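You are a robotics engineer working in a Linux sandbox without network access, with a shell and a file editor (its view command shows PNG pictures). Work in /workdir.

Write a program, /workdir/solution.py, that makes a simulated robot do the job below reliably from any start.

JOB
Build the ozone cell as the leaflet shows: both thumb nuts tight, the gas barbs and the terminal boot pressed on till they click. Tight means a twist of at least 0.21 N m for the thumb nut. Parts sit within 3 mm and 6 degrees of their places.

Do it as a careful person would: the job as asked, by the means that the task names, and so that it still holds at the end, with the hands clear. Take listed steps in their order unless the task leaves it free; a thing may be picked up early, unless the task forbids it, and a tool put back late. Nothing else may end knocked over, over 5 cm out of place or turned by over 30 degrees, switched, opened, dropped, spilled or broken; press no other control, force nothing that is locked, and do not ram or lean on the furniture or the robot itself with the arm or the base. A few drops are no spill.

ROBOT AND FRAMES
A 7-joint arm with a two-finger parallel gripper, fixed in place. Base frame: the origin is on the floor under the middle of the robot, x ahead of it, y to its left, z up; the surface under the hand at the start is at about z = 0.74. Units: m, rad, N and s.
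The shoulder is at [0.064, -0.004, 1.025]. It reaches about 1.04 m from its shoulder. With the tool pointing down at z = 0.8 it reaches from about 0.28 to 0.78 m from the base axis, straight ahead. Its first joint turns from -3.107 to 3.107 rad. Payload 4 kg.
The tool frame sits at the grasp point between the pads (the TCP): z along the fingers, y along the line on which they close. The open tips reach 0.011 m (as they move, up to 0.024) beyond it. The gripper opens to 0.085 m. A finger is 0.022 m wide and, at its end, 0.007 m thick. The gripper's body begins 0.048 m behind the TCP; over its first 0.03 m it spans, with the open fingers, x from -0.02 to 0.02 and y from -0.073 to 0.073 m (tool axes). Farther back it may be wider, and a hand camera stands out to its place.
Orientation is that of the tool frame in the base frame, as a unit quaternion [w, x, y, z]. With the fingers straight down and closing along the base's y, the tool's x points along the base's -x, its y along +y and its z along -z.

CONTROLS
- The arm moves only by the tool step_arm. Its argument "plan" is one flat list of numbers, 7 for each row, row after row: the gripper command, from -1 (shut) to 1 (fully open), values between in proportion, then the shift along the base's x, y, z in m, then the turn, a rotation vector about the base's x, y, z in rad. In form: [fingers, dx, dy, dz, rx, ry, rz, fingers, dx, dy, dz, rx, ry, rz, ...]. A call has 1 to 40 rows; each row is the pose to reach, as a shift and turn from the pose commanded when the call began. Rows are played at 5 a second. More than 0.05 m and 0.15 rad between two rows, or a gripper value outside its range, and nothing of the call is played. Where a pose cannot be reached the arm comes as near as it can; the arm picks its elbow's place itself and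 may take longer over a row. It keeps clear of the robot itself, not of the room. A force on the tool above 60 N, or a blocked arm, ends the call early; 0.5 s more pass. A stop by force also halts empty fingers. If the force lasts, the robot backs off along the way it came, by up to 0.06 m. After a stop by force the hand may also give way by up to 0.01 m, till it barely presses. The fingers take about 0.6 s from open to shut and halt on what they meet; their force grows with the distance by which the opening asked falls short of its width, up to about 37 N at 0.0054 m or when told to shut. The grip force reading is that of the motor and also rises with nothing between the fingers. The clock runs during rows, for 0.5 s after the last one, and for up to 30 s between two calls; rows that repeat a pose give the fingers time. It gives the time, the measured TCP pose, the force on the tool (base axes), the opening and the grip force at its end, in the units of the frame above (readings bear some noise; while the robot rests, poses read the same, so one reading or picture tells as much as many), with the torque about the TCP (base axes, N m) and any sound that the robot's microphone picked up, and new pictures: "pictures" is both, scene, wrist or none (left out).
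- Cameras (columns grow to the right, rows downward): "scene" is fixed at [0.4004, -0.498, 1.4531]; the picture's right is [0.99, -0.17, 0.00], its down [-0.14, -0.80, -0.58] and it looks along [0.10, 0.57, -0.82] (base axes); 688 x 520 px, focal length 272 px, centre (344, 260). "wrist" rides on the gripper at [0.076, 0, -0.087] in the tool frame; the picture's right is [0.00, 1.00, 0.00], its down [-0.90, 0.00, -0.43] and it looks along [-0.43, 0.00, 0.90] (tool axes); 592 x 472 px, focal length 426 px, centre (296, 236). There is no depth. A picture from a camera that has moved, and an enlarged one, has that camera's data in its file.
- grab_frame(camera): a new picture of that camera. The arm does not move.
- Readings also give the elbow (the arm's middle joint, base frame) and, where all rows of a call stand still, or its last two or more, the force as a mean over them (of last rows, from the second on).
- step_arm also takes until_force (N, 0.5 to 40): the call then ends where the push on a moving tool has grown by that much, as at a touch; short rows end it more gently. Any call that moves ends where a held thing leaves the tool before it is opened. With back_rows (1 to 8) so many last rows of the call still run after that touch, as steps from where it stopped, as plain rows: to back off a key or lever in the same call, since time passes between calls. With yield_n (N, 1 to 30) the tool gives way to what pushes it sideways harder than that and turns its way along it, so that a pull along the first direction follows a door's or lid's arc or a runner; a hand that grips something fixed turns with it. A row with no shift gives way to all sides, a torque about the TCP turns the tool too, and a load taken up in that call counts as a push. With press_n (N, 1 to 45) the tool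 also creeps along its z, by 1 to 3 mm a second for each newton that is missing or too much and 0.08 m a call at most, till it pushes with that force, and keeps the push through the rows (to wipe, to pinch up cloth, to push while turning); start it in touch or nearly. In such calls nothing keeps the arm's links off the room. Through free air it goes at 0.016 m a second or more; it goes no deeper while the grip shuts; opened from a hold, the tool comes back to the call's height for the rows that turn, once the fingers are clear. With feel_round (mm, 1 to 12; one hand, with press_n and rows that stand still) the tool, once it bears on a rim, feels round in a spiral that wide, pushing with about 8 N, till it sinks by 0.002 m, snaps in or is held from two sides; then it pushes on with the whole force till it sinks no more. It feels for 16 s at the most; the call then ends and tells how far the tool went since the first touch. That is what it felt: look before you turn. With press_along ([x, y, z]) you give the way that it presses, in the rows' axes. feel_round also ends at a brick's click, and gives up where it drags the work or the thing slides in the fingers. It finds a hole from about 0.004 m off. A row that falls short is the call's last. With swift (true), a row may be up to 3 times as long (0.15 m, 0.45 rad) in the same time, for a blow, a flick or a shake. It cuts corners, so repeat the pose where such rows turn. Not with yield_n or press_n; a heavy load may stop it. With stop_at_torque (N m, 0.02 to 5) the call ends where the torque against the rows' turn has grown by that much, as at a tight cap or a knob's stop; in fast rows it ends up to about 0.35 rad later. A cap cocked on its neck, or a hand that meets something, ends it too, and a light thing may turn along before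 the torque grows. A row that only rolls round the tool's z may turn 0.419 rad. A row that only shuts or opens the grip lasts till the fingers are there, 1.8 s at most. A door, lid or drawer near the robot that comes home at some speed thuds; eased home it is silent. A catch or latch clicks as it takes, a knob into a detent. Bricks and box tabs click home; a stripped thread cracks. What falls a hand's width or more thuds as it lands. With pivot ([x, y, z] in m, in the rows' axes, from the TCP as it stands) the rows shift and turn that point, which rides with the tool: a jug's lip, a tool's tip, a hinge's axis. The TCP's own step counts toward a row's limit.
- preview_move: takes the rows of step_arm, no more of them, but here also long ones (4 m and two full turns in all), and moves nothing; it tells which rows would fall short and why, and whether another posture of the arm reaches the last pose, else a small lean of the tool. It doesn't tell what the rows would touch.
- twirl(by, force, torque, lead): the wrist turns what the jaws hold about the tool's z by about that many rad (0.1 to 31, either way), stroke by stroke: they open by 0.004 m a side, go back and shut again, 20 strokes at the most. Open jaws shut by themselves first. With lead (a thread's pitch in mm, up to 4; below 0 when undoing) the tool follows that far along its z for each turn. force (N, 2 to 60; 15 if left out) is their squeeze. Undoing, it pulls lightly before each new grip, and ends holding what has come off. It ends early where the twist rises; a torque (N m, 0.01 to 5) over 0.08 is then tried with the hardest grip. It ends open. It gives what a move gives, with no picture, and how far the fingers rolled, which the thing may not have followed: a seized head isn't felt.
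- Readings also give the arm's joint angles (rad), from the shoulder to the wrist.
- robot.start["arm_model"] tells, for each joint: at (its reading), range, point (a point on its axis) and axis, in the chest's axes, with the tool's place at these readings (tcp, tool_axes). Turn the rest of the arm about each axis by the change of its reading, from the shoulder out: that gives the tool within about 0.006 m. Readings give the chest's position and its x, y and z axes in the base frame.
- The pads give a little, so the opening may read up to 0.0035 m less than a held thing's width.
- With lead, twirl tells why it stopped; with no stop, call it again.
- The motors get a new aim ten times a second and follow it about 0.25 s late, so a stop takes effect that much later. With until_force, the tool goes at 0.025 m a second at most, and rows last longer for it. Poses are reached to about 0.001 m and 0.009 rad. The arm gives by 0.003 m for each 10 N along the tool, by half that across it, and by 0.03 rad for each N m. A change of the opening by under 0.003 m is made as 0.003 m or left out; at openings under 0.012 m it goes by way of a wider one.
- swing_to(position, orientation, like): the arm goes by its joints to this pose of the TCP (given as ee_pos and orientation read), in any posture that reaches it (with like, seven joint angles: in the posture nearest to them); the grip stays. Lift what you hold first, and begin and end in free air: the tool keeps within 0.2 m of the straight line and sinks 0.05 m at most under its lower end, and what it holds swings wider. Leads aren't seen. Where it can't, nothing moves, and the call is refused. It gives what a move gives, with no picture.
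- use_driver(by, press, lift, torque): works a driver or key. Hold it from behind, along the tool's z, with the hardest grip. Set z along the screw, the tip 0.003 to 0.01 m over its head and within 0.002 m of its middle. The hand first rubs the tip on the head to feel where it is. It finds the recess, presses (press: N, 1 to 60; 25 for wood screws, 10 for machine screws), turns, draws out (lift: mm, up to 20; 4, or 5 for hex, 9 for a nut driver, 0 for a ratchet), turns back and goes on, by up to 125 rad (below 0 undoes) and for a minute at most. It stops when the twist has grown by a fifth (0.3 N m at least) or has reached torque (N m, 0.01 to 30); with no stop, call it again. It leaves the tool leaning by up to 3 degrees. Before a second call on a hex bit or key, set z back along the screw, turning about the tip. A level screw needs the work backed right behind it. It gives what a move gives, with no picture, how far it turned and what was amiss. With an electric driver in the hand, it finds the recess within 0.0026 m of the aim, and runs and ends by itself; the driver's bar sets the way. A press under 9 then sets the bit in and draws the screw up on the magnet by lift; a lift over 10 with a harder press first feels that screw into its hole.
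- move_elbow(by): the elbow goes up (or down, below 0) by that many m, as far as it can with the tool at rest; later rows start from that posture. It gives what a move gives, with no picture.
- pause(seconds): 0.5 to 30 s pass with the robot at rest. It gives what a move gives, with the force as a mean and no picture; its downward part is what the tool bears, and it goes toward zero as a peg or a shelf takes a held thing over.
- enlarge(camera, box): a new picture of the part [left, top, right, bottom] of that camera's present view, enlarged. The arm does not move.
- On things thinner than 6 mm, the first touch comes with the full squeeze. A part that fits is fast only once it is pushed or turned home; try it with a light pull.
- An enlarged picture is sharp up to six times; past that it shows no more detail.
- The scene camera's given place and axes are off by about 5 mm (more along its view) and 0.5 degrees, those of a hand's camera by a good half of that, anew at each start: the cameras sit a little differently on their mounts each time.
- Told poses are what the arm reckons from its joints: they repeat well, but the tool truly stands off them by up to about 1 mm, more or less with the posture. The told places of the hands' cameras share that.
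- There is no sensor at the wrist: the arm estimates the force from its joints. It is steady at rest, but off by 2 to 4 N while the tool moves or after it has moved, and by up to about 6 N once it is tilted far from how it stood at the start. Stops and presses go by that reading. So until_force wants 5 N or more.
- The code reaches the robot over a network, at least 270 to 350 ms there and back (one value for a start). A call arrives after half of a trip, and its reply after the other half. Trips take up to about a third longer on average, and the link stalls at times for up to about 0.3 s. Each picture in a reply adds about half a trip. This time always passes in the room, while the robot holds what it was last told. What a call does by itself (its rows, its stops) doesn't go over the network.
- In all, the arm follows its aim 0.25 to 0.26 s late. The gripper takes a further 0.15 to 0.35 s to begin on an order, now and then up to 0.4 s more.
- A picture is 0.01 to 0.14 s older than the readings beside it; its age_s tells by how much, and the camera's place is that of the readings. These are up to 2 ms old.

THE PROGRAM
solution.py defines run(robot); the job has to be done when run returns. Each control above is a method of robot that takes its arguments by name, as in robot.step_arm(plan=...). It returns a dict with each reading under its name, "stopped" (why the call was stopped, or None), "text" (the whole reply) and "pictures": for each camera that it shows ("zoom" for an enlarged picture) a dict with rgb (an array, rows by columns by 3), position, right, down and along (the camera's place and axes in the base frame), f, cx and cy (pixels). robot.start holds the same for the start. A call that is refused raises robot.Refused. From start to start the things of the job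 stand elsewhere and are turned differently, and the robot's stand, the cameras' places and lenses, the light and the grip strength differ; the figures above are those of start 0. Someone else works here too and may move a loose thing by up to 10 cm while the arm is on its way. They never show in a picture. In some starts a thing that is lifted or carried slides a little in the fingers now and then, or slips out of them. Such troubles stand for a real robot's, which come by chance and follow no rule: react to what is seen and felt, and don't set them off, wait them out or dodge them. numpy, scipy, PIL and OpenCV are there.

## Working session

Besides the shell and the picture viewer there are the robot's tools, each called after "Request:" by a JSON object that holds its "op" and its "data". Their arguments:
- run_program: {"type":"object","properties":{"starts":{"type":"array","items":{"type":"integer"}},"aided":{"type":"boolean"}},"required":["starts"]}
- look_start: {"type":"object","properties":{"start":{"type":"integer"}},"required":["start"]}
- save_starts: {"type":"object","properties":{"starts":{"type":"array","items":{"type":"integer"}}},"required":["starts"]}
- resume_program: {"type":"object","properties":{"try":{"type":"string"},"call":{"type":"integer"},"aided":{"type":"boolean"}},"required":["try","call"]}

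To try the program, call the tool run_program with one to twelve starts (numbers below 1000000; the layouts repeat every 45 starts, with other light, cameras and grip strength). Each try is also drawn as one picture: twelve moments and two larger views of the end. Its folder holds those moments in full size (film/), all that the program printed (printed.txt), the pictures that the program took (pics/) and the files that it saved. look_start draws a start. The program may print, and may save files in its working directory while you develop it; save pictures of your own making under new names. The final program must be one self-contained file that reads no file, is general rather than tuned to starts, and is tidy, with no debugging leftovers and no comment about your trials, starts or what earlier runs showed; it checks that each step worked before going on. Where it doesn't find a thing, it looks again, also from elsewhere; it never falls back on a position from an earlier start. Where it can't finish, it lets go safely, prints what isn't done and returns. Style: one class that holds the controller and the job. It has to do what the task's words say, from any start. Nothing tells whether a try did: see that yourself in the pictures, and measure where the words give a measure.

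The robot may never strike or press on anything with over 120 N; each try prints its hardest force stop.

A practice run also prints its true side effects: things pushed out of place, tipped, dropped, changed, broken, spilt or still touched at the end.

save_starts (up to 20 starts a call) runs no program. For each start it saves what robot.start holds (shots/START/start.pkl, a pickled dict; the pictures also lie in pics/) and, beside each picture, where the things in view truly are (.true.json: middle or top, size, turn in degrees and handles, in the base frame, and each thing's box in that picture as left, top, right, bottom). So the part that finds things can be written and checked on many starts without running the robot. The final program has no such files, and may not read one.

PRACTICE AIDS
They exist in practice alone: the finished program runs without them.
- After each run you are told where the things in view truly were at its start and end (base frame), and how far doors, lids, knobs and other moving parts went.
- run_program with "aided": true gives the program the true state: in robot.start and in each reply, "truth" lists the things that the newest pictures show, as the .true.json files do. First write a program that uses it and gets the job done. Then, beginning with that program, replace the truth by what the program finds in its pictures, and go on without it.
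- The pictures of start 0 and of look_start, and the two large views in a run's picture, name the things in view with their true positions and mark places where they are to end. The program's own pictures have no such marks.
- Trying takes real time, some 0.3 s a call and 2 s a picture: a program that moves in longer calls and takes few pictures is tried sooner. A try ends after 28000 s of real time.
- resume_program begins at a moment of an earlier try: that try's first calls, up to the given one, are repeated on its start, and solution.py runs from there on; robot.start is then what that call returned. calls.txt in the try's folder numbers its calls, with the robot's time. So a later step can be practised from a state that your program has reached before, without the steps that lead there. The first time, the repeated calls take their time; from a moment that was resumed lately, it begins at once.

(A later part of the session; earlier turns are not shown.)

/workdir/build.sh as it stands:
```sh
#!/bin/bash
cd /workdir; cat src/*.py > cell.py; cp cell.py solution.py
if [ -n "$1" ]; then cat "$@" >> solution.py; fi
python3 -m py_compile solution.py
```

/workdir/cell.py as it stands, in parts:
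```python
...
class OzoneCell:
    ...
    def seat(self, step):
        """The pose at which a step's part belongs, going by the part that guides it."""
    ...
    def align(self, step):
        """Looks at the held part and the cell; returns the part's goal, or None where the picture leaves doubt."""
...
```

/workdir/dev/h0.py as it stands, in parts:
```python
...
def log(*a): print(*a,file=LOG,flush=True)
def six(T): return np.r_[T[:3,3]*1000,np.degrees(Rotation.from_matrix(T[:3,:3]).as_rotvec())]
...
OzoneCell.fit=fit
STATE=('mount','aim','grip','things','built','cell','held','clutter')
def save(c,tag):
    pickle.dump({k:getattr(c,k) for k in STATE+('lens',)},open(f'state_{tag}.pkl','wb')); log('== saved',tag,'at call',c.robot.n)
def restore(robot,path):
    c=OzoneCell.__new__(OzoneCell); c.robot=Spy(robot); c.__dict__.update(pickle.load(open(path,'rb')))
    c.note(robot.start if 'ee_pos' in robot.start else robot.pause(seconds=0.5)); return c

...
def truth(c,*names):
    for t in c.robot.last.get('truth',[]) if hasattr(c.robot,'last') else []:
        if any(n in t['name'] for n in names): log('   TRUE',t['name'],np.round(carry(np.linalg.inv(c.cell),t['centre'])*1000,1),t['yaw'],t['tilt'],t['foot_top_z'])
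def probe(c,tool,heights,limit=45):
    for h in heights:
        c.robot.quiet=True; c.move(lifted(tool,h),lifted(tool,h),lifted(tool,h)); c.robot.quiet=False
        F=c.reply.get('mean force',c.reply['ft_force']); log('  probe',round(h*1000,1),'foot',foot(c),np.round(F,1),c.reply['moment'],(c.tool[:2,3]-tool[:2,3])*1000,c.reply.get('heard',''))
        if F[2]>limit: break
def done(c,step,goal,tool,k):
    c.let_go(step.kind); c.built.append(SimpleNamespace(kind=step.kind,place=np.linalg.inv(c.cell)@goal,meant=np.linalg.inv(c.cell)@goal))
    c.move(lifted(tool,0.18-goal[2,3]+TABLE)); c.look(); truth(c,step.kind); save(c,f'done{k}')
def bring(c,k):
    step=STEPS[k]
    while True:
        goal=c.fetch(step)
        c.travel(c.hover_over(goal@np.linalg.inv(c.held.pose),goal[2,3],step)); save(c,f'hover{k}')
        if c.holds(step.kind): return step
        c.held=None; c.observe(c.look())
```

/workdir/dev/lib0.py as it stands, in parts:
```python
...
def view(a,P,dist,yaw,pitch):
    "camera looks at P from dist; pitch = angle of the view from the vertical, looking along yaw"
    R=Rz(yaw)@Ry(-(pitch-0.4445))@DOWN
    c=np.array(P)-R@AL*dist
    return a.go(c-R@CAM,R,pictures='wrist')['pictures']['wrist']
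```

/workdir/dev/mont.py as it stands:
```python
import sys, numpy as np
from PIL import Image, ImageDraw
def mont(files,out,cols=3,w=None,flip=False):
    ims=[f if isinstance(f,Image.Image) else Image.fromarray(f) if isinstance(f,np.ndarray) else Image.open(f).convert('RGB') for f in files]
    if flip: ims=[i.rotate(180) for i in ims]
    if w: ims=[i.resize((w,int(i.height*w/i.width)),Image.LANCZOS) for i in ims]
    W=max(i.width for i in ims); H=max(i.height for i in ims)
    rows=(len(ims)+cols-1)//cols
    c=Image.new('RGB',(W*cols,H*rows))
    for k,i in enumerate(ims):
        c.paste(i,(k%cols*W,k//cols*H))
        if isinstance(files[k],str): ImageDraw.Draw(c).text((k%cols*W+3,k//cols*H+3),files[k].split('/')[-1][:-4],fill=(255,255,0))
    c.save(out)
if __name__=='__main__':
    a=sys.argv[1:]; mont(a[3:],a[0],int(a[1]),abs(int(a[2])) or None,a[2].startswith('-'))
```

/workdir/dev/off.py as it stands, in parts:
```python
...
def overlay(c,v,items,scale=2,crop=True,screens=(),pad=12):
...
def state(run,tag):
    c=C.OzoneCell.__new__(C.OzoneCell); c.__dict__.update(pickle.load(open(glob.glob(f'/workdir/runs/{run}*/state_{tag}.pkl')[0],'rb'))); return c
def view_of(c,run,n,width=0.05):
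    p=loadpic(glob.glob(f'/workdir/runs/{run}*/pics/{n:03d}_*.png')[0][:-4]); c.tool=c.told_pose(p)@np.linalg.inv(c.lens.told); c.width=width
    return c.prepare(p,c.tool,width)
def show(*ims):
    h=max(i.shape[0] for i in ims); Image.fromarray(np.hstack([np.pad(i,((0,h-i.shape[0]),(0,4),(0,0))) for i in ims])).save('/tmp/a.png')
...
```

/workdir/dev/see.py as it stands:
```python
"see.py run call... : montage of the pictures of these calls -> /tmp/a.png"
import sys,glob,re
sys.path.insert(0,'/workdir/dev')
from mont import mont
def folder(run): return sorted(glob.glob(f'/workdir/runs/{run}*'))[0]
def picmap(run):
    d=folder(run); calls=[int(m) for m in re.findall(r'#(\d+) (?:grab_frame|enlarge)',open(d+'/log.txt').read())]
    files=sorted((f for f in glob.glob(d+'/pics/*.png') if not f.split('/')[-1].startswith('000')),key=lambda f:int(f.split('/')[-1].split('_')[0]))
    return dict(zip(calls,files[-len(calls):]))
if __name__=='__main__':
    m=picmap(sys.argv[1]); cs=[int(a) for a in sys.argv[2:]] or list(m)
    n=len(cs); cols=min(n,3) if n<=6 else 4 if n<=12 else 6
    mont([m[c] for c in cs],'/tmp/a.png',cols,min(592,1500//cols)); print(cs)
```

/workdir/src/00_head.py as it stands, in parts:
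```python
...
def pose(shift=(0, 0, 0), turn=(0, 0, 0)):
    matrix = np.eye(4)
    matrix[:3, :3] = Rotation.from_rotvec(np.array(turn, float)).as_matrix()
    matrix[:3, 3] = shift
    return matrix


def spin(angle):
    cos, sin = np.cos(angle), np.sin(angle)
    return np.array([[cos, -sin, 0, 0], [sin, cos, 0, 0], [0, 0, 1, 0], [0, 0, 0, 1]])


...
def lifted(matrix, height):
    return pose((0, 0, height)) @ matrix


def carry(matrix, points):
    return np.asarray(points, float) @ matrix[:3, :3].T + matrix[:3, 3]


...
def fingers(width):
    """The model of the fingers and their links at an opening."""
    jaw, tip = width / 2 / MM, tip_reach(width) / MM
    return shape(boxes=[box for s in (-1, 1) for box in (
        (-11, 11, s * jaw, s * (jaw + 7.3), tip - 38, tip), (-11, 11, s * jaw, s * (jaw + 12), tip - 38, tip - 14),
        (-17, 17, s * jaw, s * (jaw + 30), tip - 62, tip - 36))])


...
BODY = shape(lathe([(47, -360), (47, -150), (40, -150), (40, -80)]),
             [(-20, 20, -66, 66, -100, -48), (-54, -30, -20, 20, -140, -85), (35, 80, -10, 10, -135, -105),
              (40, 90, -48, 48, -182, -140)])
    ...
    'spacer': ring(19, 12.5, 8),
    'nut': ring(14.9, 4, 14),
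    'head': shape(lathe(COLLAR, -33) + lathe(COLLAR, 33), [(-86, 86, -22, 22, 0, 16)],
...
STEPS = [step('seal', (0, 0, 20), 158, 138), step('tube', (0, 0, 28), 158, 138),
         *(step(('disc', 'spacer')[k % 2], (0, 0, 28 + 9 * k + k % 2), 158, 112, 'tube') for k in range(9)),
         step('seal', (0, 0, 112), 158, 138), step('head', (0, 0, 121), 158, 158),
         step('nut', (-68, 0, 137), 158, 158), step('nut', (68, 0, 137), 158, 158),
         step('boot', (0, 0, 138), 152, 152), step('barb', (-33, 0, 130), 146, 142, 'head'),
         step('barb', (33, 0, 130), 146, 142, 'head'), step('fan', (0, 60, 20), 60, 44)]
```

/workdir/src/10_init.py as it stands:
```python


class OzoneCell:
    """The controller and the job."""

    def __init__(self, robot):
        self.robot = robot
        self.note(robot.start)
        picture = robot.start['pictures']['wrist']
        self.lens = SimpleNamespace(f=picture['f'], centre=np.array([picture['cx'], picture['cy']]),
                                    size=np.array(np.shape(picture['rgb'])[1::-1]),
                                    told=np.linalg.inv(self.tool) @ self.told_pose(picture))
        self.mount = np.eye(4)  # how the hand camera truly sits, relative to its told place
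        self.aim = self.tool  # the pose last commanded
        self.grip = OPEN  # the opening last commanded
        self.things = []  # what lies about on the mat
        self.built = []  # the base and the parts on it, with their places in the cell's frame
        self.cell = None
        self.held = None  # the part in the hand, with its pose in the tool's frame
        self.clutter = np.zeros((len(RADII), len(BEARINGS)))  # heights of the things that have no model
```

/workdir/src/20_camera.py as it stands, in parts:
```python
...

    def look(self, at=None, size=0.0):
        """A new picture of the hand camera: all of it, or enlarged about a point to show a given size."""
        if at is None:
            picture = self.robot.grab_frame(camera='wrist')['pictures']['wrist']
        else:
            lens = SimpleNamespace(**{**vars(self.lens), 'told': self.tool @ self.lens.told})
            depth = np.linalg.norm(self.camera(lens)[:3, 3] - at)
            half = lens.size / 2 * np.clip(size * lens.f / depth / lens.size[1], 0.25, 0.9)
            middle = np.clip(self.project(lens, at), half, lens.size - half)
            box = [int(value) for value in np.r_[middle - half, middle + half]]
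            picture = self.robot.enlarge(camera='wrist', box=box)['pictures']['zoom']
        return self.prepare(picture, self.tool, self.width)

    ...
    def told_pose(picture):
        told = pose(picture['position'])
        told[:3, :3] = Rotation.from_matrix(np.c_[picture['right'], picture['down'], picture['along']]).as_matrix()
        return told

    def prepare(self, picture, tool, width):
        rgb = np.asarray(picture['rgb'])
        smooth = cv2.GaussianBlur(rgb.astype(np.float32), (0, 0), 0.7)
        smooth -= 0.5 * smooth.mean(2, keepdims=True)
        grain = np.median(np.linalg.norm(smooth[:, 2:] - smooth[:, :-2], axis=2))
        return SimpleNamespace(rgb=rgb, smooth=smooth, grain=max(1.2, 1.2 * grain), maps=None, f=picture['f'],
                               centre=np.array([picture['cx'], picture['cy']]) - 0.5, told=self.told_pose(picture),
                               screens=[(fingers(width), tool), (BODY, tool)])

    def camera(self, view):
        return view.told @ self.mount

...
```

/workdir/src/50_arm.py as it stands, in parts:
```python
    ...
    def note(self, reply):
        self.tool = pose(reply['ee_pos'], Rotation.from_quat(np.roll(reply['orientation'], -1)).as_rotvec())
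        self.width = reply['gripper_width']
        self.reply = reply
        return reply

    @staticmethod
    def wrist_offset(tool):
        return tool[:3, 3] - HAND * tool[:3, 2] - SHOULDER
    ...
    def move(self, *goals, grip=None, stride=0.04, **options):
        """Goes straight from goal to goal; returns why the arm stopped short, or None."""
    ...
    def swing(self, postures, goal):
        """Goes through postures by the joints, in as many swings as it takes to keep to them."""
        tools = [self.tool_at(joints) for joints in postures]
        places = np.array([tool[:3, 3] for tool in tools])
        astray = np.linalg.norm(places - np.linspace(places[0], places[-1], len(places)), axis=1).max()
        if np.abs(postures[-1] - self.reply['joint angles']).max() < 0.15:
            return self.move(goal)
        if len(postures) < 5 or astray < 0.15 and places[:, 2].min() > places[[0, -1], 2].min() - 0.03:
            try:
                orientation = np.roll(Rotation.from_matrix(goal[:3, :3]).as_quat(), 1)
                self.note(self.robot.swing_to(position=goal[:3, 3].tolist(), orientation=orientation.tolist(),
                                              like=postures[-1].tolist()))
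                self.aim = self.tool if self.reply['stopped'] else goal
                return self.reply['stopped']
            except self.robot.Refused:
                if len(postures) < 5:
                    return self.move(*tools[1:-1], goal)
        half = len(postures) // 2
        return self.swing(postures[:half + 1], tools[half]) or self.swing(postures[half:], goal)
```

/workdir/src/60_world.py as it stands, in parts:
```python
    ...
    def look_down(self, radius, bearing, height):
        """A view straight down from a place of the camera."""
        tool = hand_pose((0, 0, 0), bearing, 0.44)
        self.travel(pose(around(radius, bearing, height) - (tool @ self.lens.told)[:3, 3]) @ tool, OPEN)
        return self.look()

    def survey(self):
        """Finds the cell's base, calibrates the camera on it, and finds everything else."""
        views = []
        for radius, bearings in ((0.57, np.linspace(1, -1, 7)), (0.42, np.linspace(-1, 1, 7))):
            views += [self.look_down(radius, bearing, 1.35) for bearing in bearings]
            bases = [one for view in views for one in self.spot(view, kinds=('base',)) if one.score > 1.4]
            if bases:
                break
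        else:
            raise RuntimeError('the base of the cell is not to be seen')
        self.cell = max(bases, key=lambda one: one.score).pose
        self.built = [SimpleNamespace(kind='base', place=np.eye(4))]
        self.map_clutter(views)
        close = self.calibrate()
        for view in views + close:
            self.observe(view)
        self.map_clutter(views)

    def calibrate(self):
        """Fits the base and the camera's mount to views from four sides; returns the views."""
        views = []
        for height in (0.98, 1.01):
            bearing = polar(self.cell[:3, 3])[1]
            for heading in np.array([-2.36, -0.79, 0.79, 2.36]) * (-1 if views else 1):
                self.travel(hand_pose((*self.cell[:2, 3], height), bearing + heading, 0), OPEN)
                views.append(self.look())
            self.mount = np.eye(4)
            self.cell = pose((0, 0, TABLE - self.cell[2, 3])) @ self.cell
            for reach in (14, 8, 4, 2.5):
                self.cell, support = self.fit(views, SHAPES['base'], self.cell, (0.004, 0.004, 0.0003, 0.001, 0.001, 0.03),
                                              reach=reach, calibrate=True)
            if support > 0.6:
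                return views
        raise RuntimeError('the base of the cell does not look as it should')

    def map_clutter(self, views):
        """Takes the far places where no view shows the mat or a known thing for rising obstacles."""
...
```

```bash
cd /workdir; python3 - <<'E'
import re
def sub(f,a,b):
    s=open(f).read(); assert a in s,(f,a); open(f,'w').write(s.replace(a,b))
s=open('src/20_camera.py').read()
a=s.index("    def look("); b=s.index("    @staticmethod\n    def told_pose")
s=s[:a]+'''    def look(self):
        """A new picture of the hand camera. Once calibrated, the arm's readings are brought in line with its place."""
        picture = self.note(self.robot.grab_frame(camera='wrist'))['pictures']['wrist']
        if self.built:
            shift = pose(picture['position'] - carry(self.tool, self.on_hand[:3, 3]))
            self.drift, self.aim, self.tool = shift @ self.drift, shift @ self.aim, shift @ self.tool
        return self.prepare(picture, self.tool, self.width)

'''+s[b:]
s=s.replace("screens=[(fingers(width), tool), (BODY, tool)])","tool=tool, screens=[(fingers(width), tool), (BODY, tool)])")
open('src/20_camera.py','w').write(s)
s=open('src/10_init.py').read()
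a=s.index("        self.note(robot.start)"); b=s.index("        self.mount =")
s=s[:a]+'''        self.drift = np.eye(4)  # from the arm's readings to the frame of the hand camera's told places
        self.note(robot.start)
        self.on_hand = np.linalg.inv(self.tool) @ self.told_pose(robot.start['pictures']['wrist'])
'''+s[b:]
open('src/10_init.py','w').write(s)
sub('src/50_arm.py',"""        self.tool = pose(reply['ee_pos'], Rotation.from_quat(np.roll(reply['orientation'], -1)).as_rotvec())
""","""        turn = Rotation.from_quat(np.roll(reply['orientation'], -1)).as_rotvec()
        self.tool = self.drift @ pose(reply['ee_pos'], turn)
""")
sub('src/50_arm.py',"position=goal[:3, 3].tolist(), orientation=orientation.tolist(),\n                                              like=","position=(goal - self.drift)[:3, 3].tolist(),\n                                              orientation=orientation.tolist(), like=")
sub('src/60_world.py',"(tool @ self.lens.told)","(tool @ self.on_hand)")
sub('src/60_world.py',"""        self.built = [SimpleNamespace(kind='base', place=np.eye(4))]
        self.map_clutter(views)
        close = self.calibrate()
""","""        close = self.calibrate()
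        self.built = [SimpleNamespace(kind='base', place=np.eye(4))]
""")
sub('src/60_world.py',"""            if support > 0.6:
                return views""","""            if support > 0.6:
                self.on_hand[:3, 3] = np.mean([(np.linalg.inv(view.tool) @ view.told)[:3, 3] for view in views], axis=0)
                return views""")
sub('dev/h0.py',"STATE=('mount',","STATE=('drift','on_hand','mount',")
sub('dev/h0.py',"STATE+('lens',)","STATE")
sub('dev/h0.py',"    c.note(robot.start if","    if not hasattr(c,'drift'): c.drift=np.eye(4); c.on_hand=c.lens.told.copy(); c.on_hand[:3,3]=(.0763,0,-.0874)\n    c.note(robot.start if")
sub('dev/off.py',"np.linalg.inv(c.lens.told)","np.linalg.inv(c.on_hand if hasattr(c,'on_hand') else c.lens.told)")
E
grep -n "lens" src/*.py; cat > dev/t1.py <<'E'

def run(robot):
    c=restore(robot,'/workdir/runs/019_start3/state_head.pkl'); step=STEPS[12]
    goal=c.cell@step.place; tool=goal@np.linalg.inv(c.held.pose)
    tool=c.tool; done(c,step,goal,tool,12); log(c.reply.keys())
    step=bring(c,13); p=c.held.pose; goal=c.align(step); log(six(p),six(np.linalg.inv(p)@c.held.pose)); truth(c,'nut'); log('drift',six(c.drift))
    c.held.pose=p; goal=c.seat(step)@spin(np.arctan2(goal[1,0],goal[0,0])-np.arctan2(c.cell[1,0],c.cell[0,0]))
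    tool=goal@np.linalg.inv(c.held.pose)
    c.move(pose((0,0,c.aim[2,3]-tool[2,3]))@tool,lifted(tool,0.025),stride=0.02); c.look(); save(c,'above')
    probe(c,tool,np.arange(0.023,0.0,-0.002),6); c.look(); truth(c,'nut'); save(c,'touch')
    for k in range(5):
        r=c.note(c.robot.twirl(by=31 if k else 6.3,lead=1.25,torque=0.3)); log(r['text'][:600]); c.look(); truth(c,'nut','base')
E
./build.sh dev/h0.py dev/t1.py; tail -3 runs/019_start3/calls.txt
```

```text
158 284.2 s step_arm
159 285.7 s step_arm
160 286.0 s grab_frame
```

Request:
{"op": "resume_program", "data": {"try": "019_start3", "call": 160, "aided": true}}

```text
start 3: the program crashed; ended at 291 s after 3 calls; force stops 0; side effects: none; picture: runs/020_start3/film.png
truly, at the start (base frame, m): cell base middle [0.647, 0.175, 0.819], turned 96.0 degrees; tube seal middle [0.372, -0.039, 0.744], turned 41.0 degrees; tube seal middle [0.595, 0.023, 0.744], turned 33.0 degrees; ceramic tube middle [0.713, -0.084, 0.782], turned -25.0 degrees; cooling disc middle [0.364, 0.438, 0.745], turned -2.0 degrees; cell spacer middle [0.433, -0.026, 0.744], turned 176.0 degrees; cooling disc middle [0.516, 0.065, 0.745], turned 48.0 degrees; cell spacer middle [0.577, -0.075, 0.744], turned 92.0 degrees; cooling disc middle [0.598, 0.365, 0.745], turned -37.0 degrees; cell spacer middle [0.429, 0.291, 0.744], turned 30.0 degrees; cooling disc middle [0.486, 0.478, 0.745], turned -139.0 degrees; cell spacer middle [0.5, 0.183, 0.744], turned -24.0 degrees; cooling disc middle [0.61, 0.525, 0.745], turned 98.0 degrees; cell head middle [0.528, -0.202, 0.75], turned -68.0 degrees; cell fan middle [0.583, -0.364, 0.77], turned -114.0 degrees; thumb nut middle [0.424, 0.162, 0.747],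 turned -32.0 degrees
truly, at the end (base frame, m): cell base middle [0.648, 0.175, 0.819], turned 96.0 degrees; tube seal middle [0.663, 0.177, 0.765], turned -38.0 degrees; ceramic tube middle [0.663, 0.177, 0.811], turned 14.0 degrees; cooling disc middle [0.364, 0.438, 0.745], turned -2.0 degrees; cell spacer middle [0.433, -0.026, 0.744], turned 176.0 degrees; cooling disc middle [0.516, 0.065, 0.745], turned 48.0 degrees; cell spacer middle [0.577, -0.075, 0.744], turned 92.0 degrees; cooling disc middle [0.598, 0.365, 0.745], turned -37.0 degrees; cell spacer middle [0.429, 0.291, 0.744], turned 30.0 degrees; cooling disc middle [0.486, 0.478, 0.745], turned -139.0 degrees; cell spacer middle [0.5, 0.183, 0.744], turned -24.0 degrees; cooling disc middle [0.61, 0.525, 0.745], turned 98.0 degrees; cell head middle [0.663, 0.178, 0.872], turned 96.0 degrees; cell fan middle [0.583, -0.364, 0.77], turned -114.0 degrees; thumb nut middle [0.424, 0.162, 0.747], turned -32.0 degrees; gas barb middle [0.642, -0.046, 0.748], turned 144.0 degrees
Traceback (most recent call last):
  File "solution.py", line 1084, in run
    tool=c.tool; done(c,step,goal,tool,12); log(c.reply.keys())
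                 ~~~~^^^^^^^^^^^^^^^^^^^^^
  File "solution.py", line 1072, in done
    c.move(lifted(tool,0.18-goal[2,3]+TABLE)); c.look(); truth(c,step.kind); save(c,f'done{k}')
                                               ~~~~~~^^
  File "solution.py", line 243, in look
    picture = self.note(self.robot.grab_frame(camera='wrist'))['pictures']['wrist']
              ~~~~~~~~~^^^^^^^^^^^^^^^^^^^^^^^^^^^^^^^^^^^^^^^
  File "solution.py", line 542, in note
    turn = Rotation.from_quat(np.roll(reply['orientation'], -1)).as_rotvec()
                                      ~~~~~^^^^^^^^^^^^^^^
KeyError: 'orientation'
```

```bash
cd /workdir; grep -v "^observe\|^confirm\|swing_to" runs/020_start3/log.txt | cut -c1-330
```

```text
   #1 step_arm 1r  t 288.8 [662.7 177.2 891.9] F [0. 1. 2.] w 0.0529 0.1   
   #2 step_arm 2r  t 290.0 [662.4 177.2 950.4] F [ 0.  2. -1.] w 0.0529 0.0   
   #3 grab_frame
```

```bash
cd /workdir; sed -i "s/picture = self.note(self.robot.grab_frame(camera='wrist'))\['pictures'\]/picture = self.robot.grab_frame(camera='wrist')['pictures']/" src/20_camera.py; ./build.sh dev/h0.py dev/t1.py
```

```text
(no output)
```

Request:
{"op": "resume_program", "data": {"try": "019_start3", "call": 160, "aided": true}}

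```text
start 3: the program ran to its end; ended at 540 s after 39 calls; force stops 0; side effects: none; picture: runs/021_start3/film.png
truly, at the start (base frame, m): cell base middle [0.647, 0.175, 0.819], turned 96.0 degrees; tube seal middle [0.372, -0.039, 0.744], turned 41.0 degrees; tube seal middle [0.595, 0.023, 0.744], turned 33.0 degrees; ceramic tube middle [0.713, -0.084, 0.782], turned -25.0 degrees; cooling disc middle [0.364, 0.438, 0.745], turned -2.0 degrees; cell spacer middle [0.433, -0.026, 0.744], turned 176.0 degrees; cooling disc middle [0.516, 0.065, 0.745], turned 48.0 degrees; cell spacer middle [0.577, -0.075, 0.744], turned 92.0 degrees; cooling disc middle [0.598, 0.365, 0.745], turned -37.0 degrees; cell spacer middle [0.429, 0.291, 0.744], turned 30.0 degrees; cooling disc middle [0.486, 0.478, 0.745], turned -139.0 degrees; cell spacer middle [0.5, 0.183, 0.744], turned -24.0 degrees; cooling disc middle [0.61, 0.525, 0.745], turned 98.0 degrees; cell head middle [0.528, -0.202, 0.75], turned -68.0 degrees; cell fan middle [0.583, -0.364, 0.77], turned -114.0 degrees; thumb nut middle [0.424, 0.162, 0.747], turned -32.0 degrees
truly, at the end (base frame, m): cell base middle [0.648, 0.175, 0.819], turned 96.0 degrees; tube seal middle [0.663, 0.177, 0.765], turned -38.0 degrees; ceramic tube middle [0.663, 0.177, 0.811], turned 14.0 degrees; cooling disc middle [0.364, 0.438, 0.745], turned -2.0 degrees; cell spacer middle [0.433, -0.026, 0.744], turned 176.0 degrees; cooling disc middle [0.516, 0.065, 0.745], turned 48.0 degrees; cell spacer middle [0.577, -0.075, 0.744], turned 92.0 degrees; cooling disc middle [0.598, 0.365, 0.745], turned -37.0 degrees; cell spacer middle [0.429, 0.291, 0.744], turned 30.0 degrees; cooling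 disc middle [0.486, 0.478, 0.745], turned -139.0 degrees; cell spacer middle [0.5, 0.183, 0.744], turned -24.0 degrees; cooling disc middle [0.61, 0.525, 0.745], turned 98.0 degrees; cell head middle [0.663, 0.177, 0.872], turned 96.0 degrees; cell fan middle [0.583, -0.364, 0.77], turned -114.0 degrees; thumb nut middle [0.424, 0.162, 0.747], turned -32.0 degrees; gas barb middle [0.642, -0.046, 0.748], turned 144.0 degrees
```

```bash
cd /workdir; grep -v "^observe\|^confirm\|swing_to" runs/021_start3/log.txt | cut -c1-330
```

```text
   #1 step_arm 1r  t 288.8 [662.7 177.1 892. ] F [0. 1. 2.] w 0.0529 0.0   
   #2 step_arm 2r  t 290.0 [662.7 177.1 950.2] F [ 0.  2. -1.] w 0.0529 0.1   
   #3 grab_frame
   TRUE cell head [  0.4  -1.2 131.9] 96.0 0 [0.861, 0.882]
== saved done12 at call 3
dict_keys(['stopped', 'text', 'clock', 'ee_pos', 'orientation', 'ft_force', 'moment', 'gripper_width', 'grip_force', 'joint angles', 'elbow', "joints allow a turn about the tool's z of", 'chest position', 'chest axes', 'truth', 'pictures'])
plan (nut/u[733. -30.]s1.66 nut) -> plan(0.29 direct=True lean=0) 0.1s
   #4 step_arm 1r  t 292.1 [662.8 177.1 951.1] F [0. 1. 0.] w 0.0376 0.0   
   #6 step_arm 2r  t 296.4 [733.2 -31.2 869.8] F [ 0.  0. -0.] w 0.0376 0.0   
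   #7 grab_frame
plan (nut/u[732. -30.]s1.64 nut) -> plan(0.23 direct=True lean=0) 0.1s
   #8 step_arm 5r  t 299.1 [732.5 -31.2 781.7] F [1. 2. 1.] w 0.0376 0.0   
   #9 step_arm 1r {'until_force': 8} t 300.4 [732.6 -30.9 770.6] F [0. 3. 3.] w 0.0376 0.1   
   #10 step_arm 1r  t 301.9 [732.4 -30.8 770.9] F [0. 3. 3.] w 0.0292 40.1   
   #11 step_arm 5r  t 303.7 [732.7 -31.  869.7] F [0. 2. 0.] w 0.0292 39.4   
take (nut/u[732. -30.]s1.64 T[732.1 -30.1 770.2]) -> True 0.0s
   #12 step_arm 2r  t 305.0 [719.8 -30.6 918.6] F [-1. -0. -1.] w 0.0292 39.8   
== saved hover13 at call 13
   #14 grab_frame
      fit ['nut'] d [-0.55  0.33 -0.85  0.33 -2.81 -0.01] 0.44
      fit ['nut'] d [-0.6   0.01 -0.55 -0.24  1.11  0.01] 0.45
      fit ['base'] d [-0.    0.39  0.03  0.01  0.    0.01] 0.72
align (nut) -> T[669.5 110.3 877. ] 0.3s
[ -0.22   0.51  30.39  89.94 155.78  -0.36] [ 1.41 -3.56 -3.95 -1.2  -0.82  0.15]
   TRUE thumb nut [ 10.9 238.    6.6] -32.0 0 [0.74, 0.754]
drift [-0.1   0.65 -0.66  0.    0.    0.  ]
   #15 step_arm 3r  t 314.7 [669.6 110.  933.6] F [-0.  1.  1.] w 0.0292 40.1   
   #16 grab_frame
== saved above at call 16
  probe 23.0 foot 159.9 [ 1.3  1.1 -0.1] [-0.27, 0.28, 0.18] [-0.16 -0.35] 
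  probe 21.0 foot 157.8 [1.8 1.  0.3] [-0.23, 0.38, 0.27] [-0.16 -0.25] 
  probe 19.0 foot 156.0 [1.9 1.2 1.2] [-0.36, 0.34, 0.24] [ 0.24 -0.35] 
  probe 17.0 foot 153.3 [ 2.3  1.2 -0.2] [-0.55, 0.45, 0.21] [ 0.04 -0.95] 
  probe 15.0 foot 153.4 [ 3.2  0.1 -0.1] [-0.58, 0.43, 0.2] [ 0.14 -0.75] 
  probe 13.0 foot 151.5 [ 3.3 -0.9  1. ] [-0.52, 0.47, 0.21] [ 0.44 -0.65] 
  probe 11.0 foot 149.5 [ 3.4 -0.8  0.7] [-0.48, 0.51, 0.17] [ 0.34 -0.65] 
  probe 9.0 foot 148.0 [ 3.2 -1.2  0.6] [-0.45, 0.47, 0.15] [ 0.34 -0.65] 
  probe 7.0 foot 144.5 [ 4.  -0.5  0.5] [-0.57, 0.56, 0.05] [ 0.34 -1.35] 
  probe 5.0 foot 144.5 [ 3.2 -0.3  3.2] [-0.57, 0.6, 0.05] [ 0.34 -1.35] 
  probe 3.0 foot 144.5 [ 2.3 -0.5  5.8] [-0.57, 0.63, 0.03] [ 0.34 -1.35] 
  probe 1.0 foot 144.5 [ 1.3 -0.6  8.6] [-0.54, 0.67, 0.03] [ 0.34 -1.35] 
   #29 grab_frame
   TRUE thumb nut [ 10.9 238.    6.6] -32.0 0 [0.74, 0.754]
== saved touch at call 29
   #30 twirl  {'by': 6.3, 'lead': 1.25, 'torque': 0.3} t 365.8 [669.4 108.7 914. ] F [-1.  1.  1.] w 0.044 0.1  {'fingers rolled': 6.301, 'strokes': 4} 
clock: 365.8
ee_pos: [0.6694, 0.1087, 0.914]
orientation: [-0.008, 0.999, 0.05, -0.004]
ft_force: [-0.8, 1.5, 0.9]
mean force: [-0.8, 1.45, 0.85]
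moment: [-0.26, -0.08, 0.01]
gripper_width: 0.044
grip_force: 0.1
joint angles: [0.164, 0.852, -0.005, 0.972, -0.012, 1.323, -0.063]
elbow: [0.373, 0.0468, 1.3017]
chest position: [-0.0, -0.0, 1.0248]
chest axes: [[1.0, 0.0, 0.0], [0.0, 1.0, 0.0], [0.0, 0.0, 1.0]]
fingers rolled: 6.301
strokes: 4
   #31 grab_frame
   TRUE cell base [-1.4 14.  78.9] 96.0 0 [0.74, 0.898]
   TRUE thumb nut [ 10.9 238.    6.6] -32.0 0 [0.74, 0.754]
   #32 twirl  {'by': 31, 'lead': 1.25, 'torque': 0.3} t 430.0 [669.7 109.  910.5] F [1. 1. 1.] w 0.044 0.0  {'fingers rolled': 15.533, 'strokes': 6} 
clock: 430.0
ee_pos: [0.6697, 0.109, 0.9105]
orientation: [0.001, -0.137, 0.991, 0.001]
ft_force: [0.7, 1.1, 1.3]
mean force: [0.63, 1.16, 1.27]
moment: [-0.19, 0.21, 0.11]
gripper_width: 0.044
grip_force: 0.0
joint angles: [0.429, 0.892, 0.616, 1.007, -0.478, 1.367, -2.773]
elbow: [0.3629, 0.1312, 1.2859]
chest position: [-0.0, -0.0, 1.0248]
chest axes: [[1.0, 0.0, 0.0], [0.0, 1.0, 0.0], [0.0, 0.0, 1.0]]
fingers rolled: 15.533
strokes: 6
   #33 grab_frame
   TRUE cell base [-1.4 14.  78.9] 96.0 0 [0.74, 0.898]
   TRUE thumb nut [ 10.9 238.    6.6] -32.0 0 [0.74, 0.754]
   #34 twirl  {'by': 31, 'lead': 1.25, 'torque': 0.3} t 504.0 [670.1 108.9 908.9] F [1. 2. 1.] w 0.044 0.1  {'fingers rolled': 15.708, 'strokes': 6} 
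clock: 504.0
ee_pos: [0.6701, 0.1089, 0.9089]
orientation: [0.002, -0.133, 0.991, 0.004]
ft_force: [0.8, 2.0, 1.0]
mean force: [0.86, 2.05, 0.93]
moment: [-0.09, 0.12, 0.01]
gripper_width: 0.044
grip_force: 0.1
joint angles: [0.426, 0.892, 0.614, 1.014, -0.485, 1.36, -2.775]
elbow: [0.363, 0.1299, 1.2859]
chest position: [-0.0, -0.0, 1.0248]
chest axes: [[1.0, 0.0, 0.0], [0.0, 1.0, 0.0], [0.0, 0.0, 1.0]]
fingers rolled: 15.708
strokes: 6
   #35 grab_frame
   TRUE cell base [-1.4 14.  78.9] 96.0 0 [0.74, 0.898]
   TRUE thumb nut [ 10.9 238.    6.6] -32.0 0 [0.74, 0.754]
   #36 twirl  {'by': 31, 'lead': 1.25, 'torque': 0.3} t 526.7 [670.2 108.8 908.8] F [ 0.  2. -1.] w 0.044 0.1 the twist at the wrist rose to the torque asked for {'fingers rolled': 0.367, 'strokes': 2} 
clock: 526.7
ee_pos: [0.6702, 0.1088, 0.9088]
orientation: [-0.002, 0.997, -0.082, -0.002]
ft_force: [0.2, 1.7, -0.7]
mean force: [0.11, 1.77, -0.78]
moment: [-0.37, 0.17, 0.12]
gripper_width: 0.044
grip_force: 0.1
joint angles: [0.183, 0.853, 0.026, 0.986, -0.024, 1.304, -0.325]
elbow: [0.373, 0.0519, 1.302]
chest position: [-0.0, -0.0, 1.0248]
chest axes: [[1.0, 0.0, 0.0], [0.0, 1.0, 0.0], [0.0, 0.0, 1.0]]
fingers rolled: 0.367
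strokes: 2
stopped: the twist at the wrist rose to the torque asked for
   #37 grab_frame
   TRUE cell base [-1.4 14.  78.9] 96.0 0 [0.74, 0.898]
   TRUE thumb nut [ 10.9 238.    6.6] -32.0 0 [0.74, 0.754]
   #38 twirl  {'by': 31, 'lead': 1.25, 'torque': 0.3} t 539.1 [670.  108.9 908.9] F [-1.  1.  1.] w 0.0444 0.1 the twist at the wrist rose to the torque asked for {'fingers rolled': 0.035, 'strokes': 2} 
clock: 539.1
ee_pos: [0.67, 0.1089, 0.9089]
orientation: [-0.001, 0.991, -0.135, -0.002]
ft_force: [-0.6, 1.4, 0.8]
mean force: [-0.62, 1.45, 0.93]
moment: [-0.14, 0.11, 0.03]
gripper_width: 0.0444
grip_force: 0.1
joint angles: [0.194, 0.852, 0.049, 0.988, -0.042, 1.304, -0.421]
elbow: [0.3719, 0.0561, 1.3021]
chest position: [-0.0, -0.0, 1.0248]
chest axes: [[1.0, 0.0, 0.0], [0.0, 1.0, 0.0], [0.0, 0.0, 1.0]]
fingers rolled: 0.035
strokes: 2
stopped: the twist at the wrist rose to the torque asked for
   #39 grab_frame
   TRUE cell base [-1.4 14.  78.9] 96.0 0 [0.74, 0.898]
   TRUE thumb nut [ 10.9 238.    6.6] -32.0 0 [0.74, 0.754]
```

```bash
cd /workdir; cat > /tmp/f.py <<'E'
import sys,re; sys.path[:0]=['/workdir/dev']
from off import *
from see import picmap
run='021'; ims=[]
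for tag,call,w in (('hover13',14,.029),('touch',29,.029),('touch',39,.044)):
    c=state(run,tag); n=int(picmap(run)[call].split('/')[-1].split('_')[0]); v=view_of(c,run,n,w)
    T=c.tool@state(run,'hover13').held.pose if call!=39 else c.cell@STEPS[13].place
    ims.append(overlay(c,v,[('nut',T)],scale=2.6,pad=40))
show(*ims)
E
python3 /tmp/f.py
```

```text
(no output)
```

View /tmp/a.png

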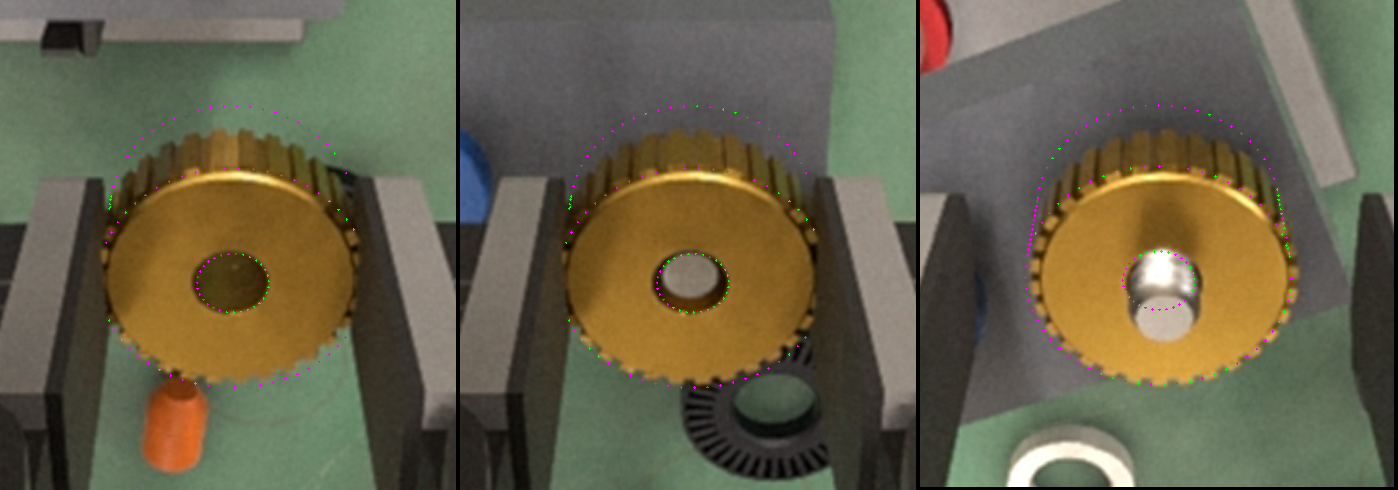

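```bash
cd /workdir; sed -i "s/    'nut': ring(14.9, 4, 14),/    'nut': shape(lathe([(8, 0), (8, 5), (14.6, 5), (14.6, 14)]), bores=[(0, 0, 14, 4.2)]),/" src/00_head.py
cat > dev/t1.py <<'E'

def run(robot):
    c=restore(robot,'/workdir/runs/021_start3/state_touch.pkl'); step=STEPS[13]; c.note(c.robot.pause(seconds=0.5)); c.aim=c.tool; c.grip=0.044
    done(c,step,c.cell@step.place,lifted(c.tool,0.0),13)
    for k in (15,16):
        step=bring(c,k); p=c.held.pose; goal=c.align(step); log(six(p),six(np.linalg.inv(p)@c.held.pose)); truth(c,step.kind); log('drift',six(c.drift))
        if goal is None: return
        tool=goal@np.linalg.inv(c.held.pose); up=step.bite-goal[2,3]
        c.move(pose((0,0,c.aim[2,3]-tool[2,3]))@tool,lifted(tool,up+0.004),stride=0.02); c.look(); save(c,f'above{k}')
        probe(c,tool,np.arange(up+0.002,-0.03,-0.002),36); c.look(); truth(c,step.kind); save(c,f'touch{k}')
        done(c,step,goal,tool,k)
E
./build.sh dev/h0.py dev/t1.py; tail -2 runs/021_start3/calls.txt
```

```text
198 539.1 s twirl
199 539.4 s grab_frame
```

Request:
{"op": "resume_program", "data": {"try": "021_start3", "call": 199, "aided": true}}

```text
start 3: the program ran to its end; ended at 682 s after 87 calls; force stops 0; side effects: none; picture: runs/022_start3/film.png
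truly, at the start (base frame, m): cell base middle [0.647, 0.175, 0.819], turned 96.0 degrees; tube seal middle [0.372, -0.039, 0.744], turned 41.0 degrees; tube seal middle [0.595, 0.023, 0.744], turned 33.0 degrees; ceramic tube middle [0.713, -0.084, 0.782], turned -25.0 degrees; cooling disc middle [0.364, 0.438, 0.745], turned -2.0 degrees; cell spacer middle [0.433, -0.026, 0.744], turned 176.0 degrees; cooling disc middle [0.516, 0.065, 0.745], turned 48.0 degrees; cell spacer middle [0.577, -0.075, 0.744], turned 92.0 degrees; cooling disc middle [0.598, 0.365, 0.745], turned -37.0 degrees; cell spacer middle [0.429, 0.291, 0.744], turned 30.0 degrees; cooling disc middle [0.486, 0.478, 0.745], turned -139.0 degrees; cell spacer middle [0.5, 0.183, 0.744], turned -24.0 degrees; cooling disc middle [0.61, 0.525, 0.745], turned 98.0 degrees; cell head middle [0.528, -0.202, 0.75], turned -68.0 degrees; cell fan middle [0.583, -0.364, 0.77], turned -114.0 degrees; thumb nut middle [0.424, 0.162, 0.747], turned -32.0 degrees
truly, at the end (base frame, m): cell base middle [0.648, 0.175, 0.819], turned 96.0 degrees; tube seal middle [0.663, 0.177, 0.765], turned -38.0 degrees; ceramic tube middle [0.663, 0.177, 0.811], turned 14.0 degrees; cooling disc middle [0.364, 0.438, 0.745], turned -2.0 degrees; cell spacer middle [0.433, -0.026, 0.744], turned 176.0 degrees; cooling disc middle [0.516, 0.065, 0.745], turned 48.0 degrees; cell spacer middle [0.577, -0.075, 0.744], turned 92.0 degrees; cooling disc middle [0.598, 0.365, 0.745], turned -37.0 degrees; cell spacer middle [0.429, 0.291, 0.744], turned 30.0 degrees; cell spacer middle [0.5, 0.183, 0.744], turned -24.0 degrees; cell head middle [0.663, 0.177, 0.872], turned 96.0 degrees; cell fan middle [0.583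, -0.364, 0.77], turned -114.0 degrees; thumb nut middle [0.424, 0.162, 0.747], turned -32.0 degrees; gas barb middle [0.667, 0.144, 0.891], turned -159.0 degrees; thumb nut middle [0.67, 0.109, 0.884], turned 31.0 degrees; gas barb middle [0.646, -0.376, 0.748], turned 66.0 degrees
```

```bash
cd /workdir; cat runs/022_start3/log.txt | cut -c1-170; python3 dev/see.py 022
```

```text
   #1 pause  {'seconds': 0.5} t 540.9 [669.9 109.  908.7] F [-1.  1.  1.] w 0.0444 0.1   
   #2 step_arm 1r  t 542.4 [669.9 109.  908.7] F [-1.  1.  1.] w 0.0503 0.0   
   #3 step_arm 2r  t 543.6 [669.6 108.9 951.4] F [-1. -0. -1.] w 0.0503 0.1   
   #4 grab_frame
   TRUE thumb nut [ 10.9 238.    6.6] -32.0 0 [0.74, 0.754]
== saved done13 at call 4
plan (boot/l[445. 102.]s1.60 boot) -> plan(0.63 direct=True lean=10) 0.0s
   #5 step_arm 1r  t 545.7 [669.7 109.  951.7] F [-1. -0. -1.] w 0.0284 0.0   
   #6 swing_to   t 548.8 [452.1 101.8 866.3] F [ 2. -0.  1.] w 0.0284 0.0   
   #7 grab_frame
observe  -> (spacer/u[500. 185.]s1.80 nut/u[423. 163.]s1.65 spacer/u[433. -24.]s1.65 boot/l[445. 102.]s1.63) 0.2s
confirm (boot/l[445. 102.]s1.60) -> boot/l[445. 102.]s1.63 0.3s
plan (boot/l[445. 102.]s1.63 boot) -> plan(0.59 direct=True lean=10) 0.0s
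   #8 step_arm 4r  t 551.2 [452.3 101.  789.4] F [-0.  3.  4.] w 0.0284 0.1   
   #9 step_arm 1r {'until_force': 8} t 553.0 [452.9 101.1 766.8] F [0. 3. 2.] w 0.0284 0.0   
   #10 step_arm 1r  t 554.4 [452.9 101.1 766.6] F [0. 3. 3.] w 0.0201 39.6   
   #11 step_arm 5r  t 556.3 [453.2 101.2 867.3] F [2. 1. 2.] w 0.0201 39.1   
take (boot/l[445. 102.]s1.63 T[452.3 101.7 766.8]) -> True 0.0s
   #12 step_arm 4r  t 558.3 [ 452.3  101.2 1024.1] F [ 1.  2. -1.] w 0.0201 39.7   
   #13 swing_to   t 563.2 [605.8 305.4 945.2] F [-1.  1. -0.] w 0.0201 39.6   
   #14 swing_to   t 568.0 [ 616.1  184.5 1024.1] F [ 2. -3. -1.] w 0.0196 39.5   
   #15 step_arm 3r  t 569.5 [615.9 184.8 933.9] F [ 3. -2.  0.] w 0.0196 39.9   
== saved hover15 at call 15
   #16 grab_frame
      fit ['boot'] d [ 0.1  -0.21 -0.08 -0.25 -0.95 -0.  ] 0.59
      fit ['boot'] d [-0.09 -0.04  0.24 -0.07 -1.56  0.01] 0.76
      fit ['base'] d [ 0.69 -0.69  0.53 -0.    0.    0.04] 0.89
align (boot) -> T[662.6 177.2 878.6] 0.2s
[-18.53  -0.05  20.06   0.05  99.75   0.2 ] [0.42 0.24 1.5  0.16 3.93 0.01]
drift [0.56 0.53 0.38 0.   0.   0.  ]
   #17 step_arm 3r  t 571.6 [647.4 179.1 917.1] F [ 4. -4.  0.] w 0.0196 39.5   
   #18 grab_frame
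== saved above15 at call 18
  probe 15.4 foot 153.9 [ 3.6 -3.5  0.1] [0.02, 0.34, 0.6] [ 0.45 -0.06] 
  probe 13.4 foot 151.9 [ 3.8 -3.3  0.4] [-0.03, 0.4, 0.52] [ 0.25 -0.06] 
  probe 11.4 foot 149.8 [ 5.8 -2.3  0.4] [-0.04, 0.36, 0.36] [ 0.65 -0.16] 
  probe 9.4 foot 147.7 [ 6.7 -2.8  1.8] [-0.04, 0.53, 0.39] [ 0.75 -0.16] 
  probe 7.4 foot 145.7 [ 6.3 -2.9  1.2] [-0.13, 0.34, 0.3] [ 0.95 -0.16] 
  probe 5.4 foot 143.8 [ 5.9 -3.4  0.9] [-0.1, 0.34, 0.39] [ 0.55 -0.16] 
  probe 3.4 foot 141.7 [ 6.  -3.9  1.1] [-0.04, 0.51, 0.45] [ 0.65 -0.16] 
  probe 1.4 foot 141.3 [ 5.6 -3.8  1.8] [-0.07, 0.41, 0.42] [ 0.65 -0.16] 
  probe -0.6 foot 141.1 [ 4.8 -3.7  5.2] [-0.09, 0.38, 0.41] [0.55 0.04] 
  probe -2.6 foot 140.9 [ 4.1 -3.7  8.3] [-0.13, 0.39, 0.4] [0.65 0.14] 
  probe -4.6 foot 140.7 [ 3.2 -3.8 11.2] [-0.15, 0.35, 0.41] [0.75 0.24] 
  probe -6.6 foot 140.8 [ 2.5 -4.  12.7] [-0.15, 0.34, 0.4] [0.85 0.24] 
  probe -8.6 foot 140.4 [ 1.4 -4.2 15.2] [-0.14, 0.33, 0.38] [ 1.05 -0.06] 
  probe -10.6 foot 140.3 [ 0.4 -4.4 18. ] [-0.15, 0.3, 0.39] [ 1.05 -0.06] 
  probe -12.6 foot 139.3 [-0.9 -4.7 20.1] [-0.18, 0.28, 0.36] [ 0.65 -0.06] snap
  probe -14.6 foot 139.4 [-1.4 -4.6 22.6] [-0.19, 0.32, 0.41] [ 0.65 -0.06] 
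  probe -16.6 foot 139.3 [-2.2 -4.7 25.6] [-0.2, 0.37, 0.4] [ 0.65 -0.06] 
  probe -18.6 foot 139.3 [-3.2 -4.9 28.3] [-0.21, 0.27, 0.41] [ 0.55 -0.06] 
  probe -20.6 foot 139.2 [-4.3 -5.2 30.5] [-0.16, 0.24, 0.4] [ 0.55 -0.06] 
  probe -22.6 foot 136.9 [-3.9 -5.5 30.2] [-0.24, 0.06, 0.37] [ 0.95 -0.16] 
  probe -24.6 foot 136.8 [-5.3 -5.8 33.2] [-0.24, 0.1, 0.39] [ 0.95 -0.16] 
  probe -26.6 foot 136.7 [-6.1 -6.1 35.4] [-0.27, 0.05, 0.38] [ 1.05 -0.16] 
  probe -28.6 foot 136.3 [-6.4 -6.2 36.6] [-0.32, -0.01, 0.33] [ 0.95 -0.06] 
   #42 grab_frame
== saved touch15 at call 42
   #43 step_arm 1r  t 607.6 [648.8 180.8 892.9] F [-4. -4. 34.] w 0.0281 0.0   
   #44 step_arm 2r  t 608.8 [646.8 178.9 940.4] F [ 2. -3.  2.] w 0.0284 0.1   
   #45 grab_frame
== saved done15 at call 45
plan (barb/l[642. -45.]s1.40 barb) -> plan(1.90 direct=True lean=10) 0.1s
   #46 step_arm 2r  t 611.3 [ 647.3  179.  1001.1] F [ 3. -2.  1.] w 0.0184 0.1   
   #47 swing_to   t 615.6 [715.1 227.3 954.8] F [ 0.  0. -0.] w 0.0184 0.1   
   #48 swing_to   t 619.9 [ 625.5  -35.  1000.6] F [ 0. -1.  1.] w 0.0184 0.1   
   #49 step_arm 4r  t 621.5 [625.9 -34.9 865.7] F [1. 0. 1.] w 0.0184 0.1   
   #50 grab_frame
observe  -> (spacer/u[577. -74.]s1.80 barb/l[642. -45.]s1.29) 0.2s
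confirm (barb/l[642. -45.]s1.40) -> barb/l[642. -45.]s1.29 0.2s
plan (barb/l[642. -45.]s1.29 barb) -> plan(1.49 direct=True lean=10) 0.1s
   #51 step_arm 5r  t 624.1 [626.2 -34.1 786. ] F [-2.  0.  1.] w 0.0184 0.0   
   #52 step_arm 1r {'until_force': 8} t 625.8 [626.4 -34.1 767.1] F [-0.  0.  1.] w 0.0184 0.0   
   #53 step_arm 1r  t 627.2 [626.4 -34.1 767.6] F [-0. -0.  1.] w 0.0083 39.7   
   #54 step_arm 5r  t 629.1 [626.  -34.5 867.2] F [-1. -0.  1.] w 0.0083 40.1   
take (barb/l[642. -45.]s1.29 T[626.4 -33.6 767.1]) -> True 0.0s
   #55 step_arm 3r  t 630.8 [626.3 -34.1 975.8] F [2. 1. 0.] w 0.0083 39.6   
   #56 swing_to   t 635.7 [732.7 -58.3 901.2] F [1. 0. 0.] w 0.0083 39.5   
   #57 swing_to   t 642.4 [626.7 113.8 975. ] F [ 2. -3. -0.] w 0.0083 40.2   
   #58 step_arm 1r  t 643.4 [626.9 113.9 945.3] F [-0. -2. -0.] w 0.0083 39.8   
== saved hover16 at call 58
   #59 grab_frame
      fit ['barb'] d [-0.55 -0.68  0.48 -1.06  0.98  0.  ] 0.44
      fit ['barb'] d [ 0.16 -0.13  0.06 -0.18 -0.2  -0.  ] 0.63
      fit ['base'] d [ 0.42  0.12  0.19  0.    0.01 -0.04] 0.79
      fit ['head'] d [ 0.5   0.32  0.05 -0.07 -0.04 -0.02] 0.74
align (barb) -> T[667.2 144.9 870.8] 0.3s
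[-35.32  -0.24  26.04  -0.12  99.91   0.14] [ 0.62  0.37 -0.18  0.33  0.11 -0.32]
   TRUE gas barb [-48.6  26.7 184.2] -144.0 0 [0.905, 0.945]
drift [0.23 1.48 0.53 0.   0.   0.  ]
   #60 step_arm 4r  t 645.8 [651.7 131.9 924.7] F [ 1. -1.  0.] w 0.0083 40.0   
   #61 grab_frame
== saved above16 at call 61
  probe 13.2 foot 143.9 [ 1.8 -1.1  1.2] [-0.11, 0.52, 0.24] [-0.16 -0.3 ] 
  probe 11.2 foot 141.8 [ 2.3 -0.4  1.6] [-0.13, 0.66, 0.22] [-0.26 -0.3 ] 
  probe 9.2 foot 139.8 [ 2.3 -0.6  1.5] [-0.15, 0.69, 0.22] [-0.46 -0.1 ] 
  probe 7.2 foot 138.1 [2.2 1.4 0.9] [-0.22, 0.6, -0.06] [-0.26 -0.  ] 
  probe 5.2 foot 136.0 [2.2 0.4 1.6] [-0.27, 0.68, 0.11] [-0.36 -0.2 ] 
  probe 3.2 foot 134.1 [2.6 0.1 1.2] [-0.2, 0.64, 0.14] [-0.46 -0.  ] 
  probe 1.2 foot 133.5 [ 2.4 -0.7  4.2] [-0.17, 0.57, 0.25] [-0.76 -0.  ] 
  probe -0.8 foot 133.5 [ 1.8 -1.   7.1] [-0.17, 0.57, 0.25] [-0.76 -0.  ] 
  probe -2.8 foot 133.5 [ 0.9 -1.4 10. ] [-0.14, 0.55, 0.27] [-0.86  0.1 ] 
  probe -4.8 foot 133.4 [-0.  -1.9 12.8] [-0.12, 0.54, 0.27] [-0.96 -0.  ] 
  probe -6.8 foot 133.3 [-2.2 -2.3 15.5] [-0.05, 0.49, 0.31] [-0.76  0.1 ] 
  probe -8.8 foot 133.0 [-2.  -2.9 18. ] [0.01, 0.39, 0.27] [-0.56  0.4 ] 
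  probe -10.8 foot 132.6 [-2.9 -3.4 20.4] [0.03, 0.36, 0.29] [-0.16  0.6 ] 
  probe -12.8 foot 132.0 [-2.  -2.5 21.2] [0.06, 0.32, 0.32] [0.24 0.6 ] 
  probe -14.8 foot 131.0 [-2.2 -2.5 22.3] [0.04, 0.32, 0.31] [0.64 0.7 ] 
  probe -16.8 foot 128.7 [-1.1 -2.1 22.6] [0.03, 0.28, 0.4] [1.14 1.4 ] 
  probe -18.8 foot 128.2 [ 0.1 -1.8 23. ] [0.13, 0.2, 0.4] [1.04 1.3 ] 
  probe -20.8 foot 128.1 [-2.4 -3.1 26. ] [0.27, 0.14, 0.33] [0.24 0.8 ] snap
  probe -22.8 foot 128.0 [-4.8 -3.9 29.4] [0.25, 0.22, 0.31] [0.24 0.8 ] 
  probe -24.8 foot 128.1 [-5.5 -4.2 31.8] [0.35, 0.14, 0.31] [0.14 0.7 ] 
  probe -26.8 foot 128.1 [-6.  -4.1 33.5] [0.34, 0.17, 0.32] [0.14 0.7 ] 
  probe -28.8 foot 128.0 [-6.8 -4.4 36.5] [0.3, 0.25, 0.32] [0.14 0.7 ] 
   #84 grab_frame
   TRUE gas barb [-33.6  -0.2 150.2] -157.0 1 [0.871, 0.911]
== saved touch16 at call 84
   #85 step_arm 1r  t 680.1 [654.2 131.8 904.7] F [-5. -4. 36.] w 0.0184 0.3   
   #86 step_arm 2r  t 681.4 [650.9 132.9 958.6] F [ 2.  1. -2.] w 0.018 0.0   
   #87 grab_frame
   TRUE gas barb [-33.6  -0.2 150.2] -159.0 0 [0.871, 0.911]
== saved done16 at call 87
[4, 7, 16, 18, 42, 45, 50, 59, 61, 84, 87]
```

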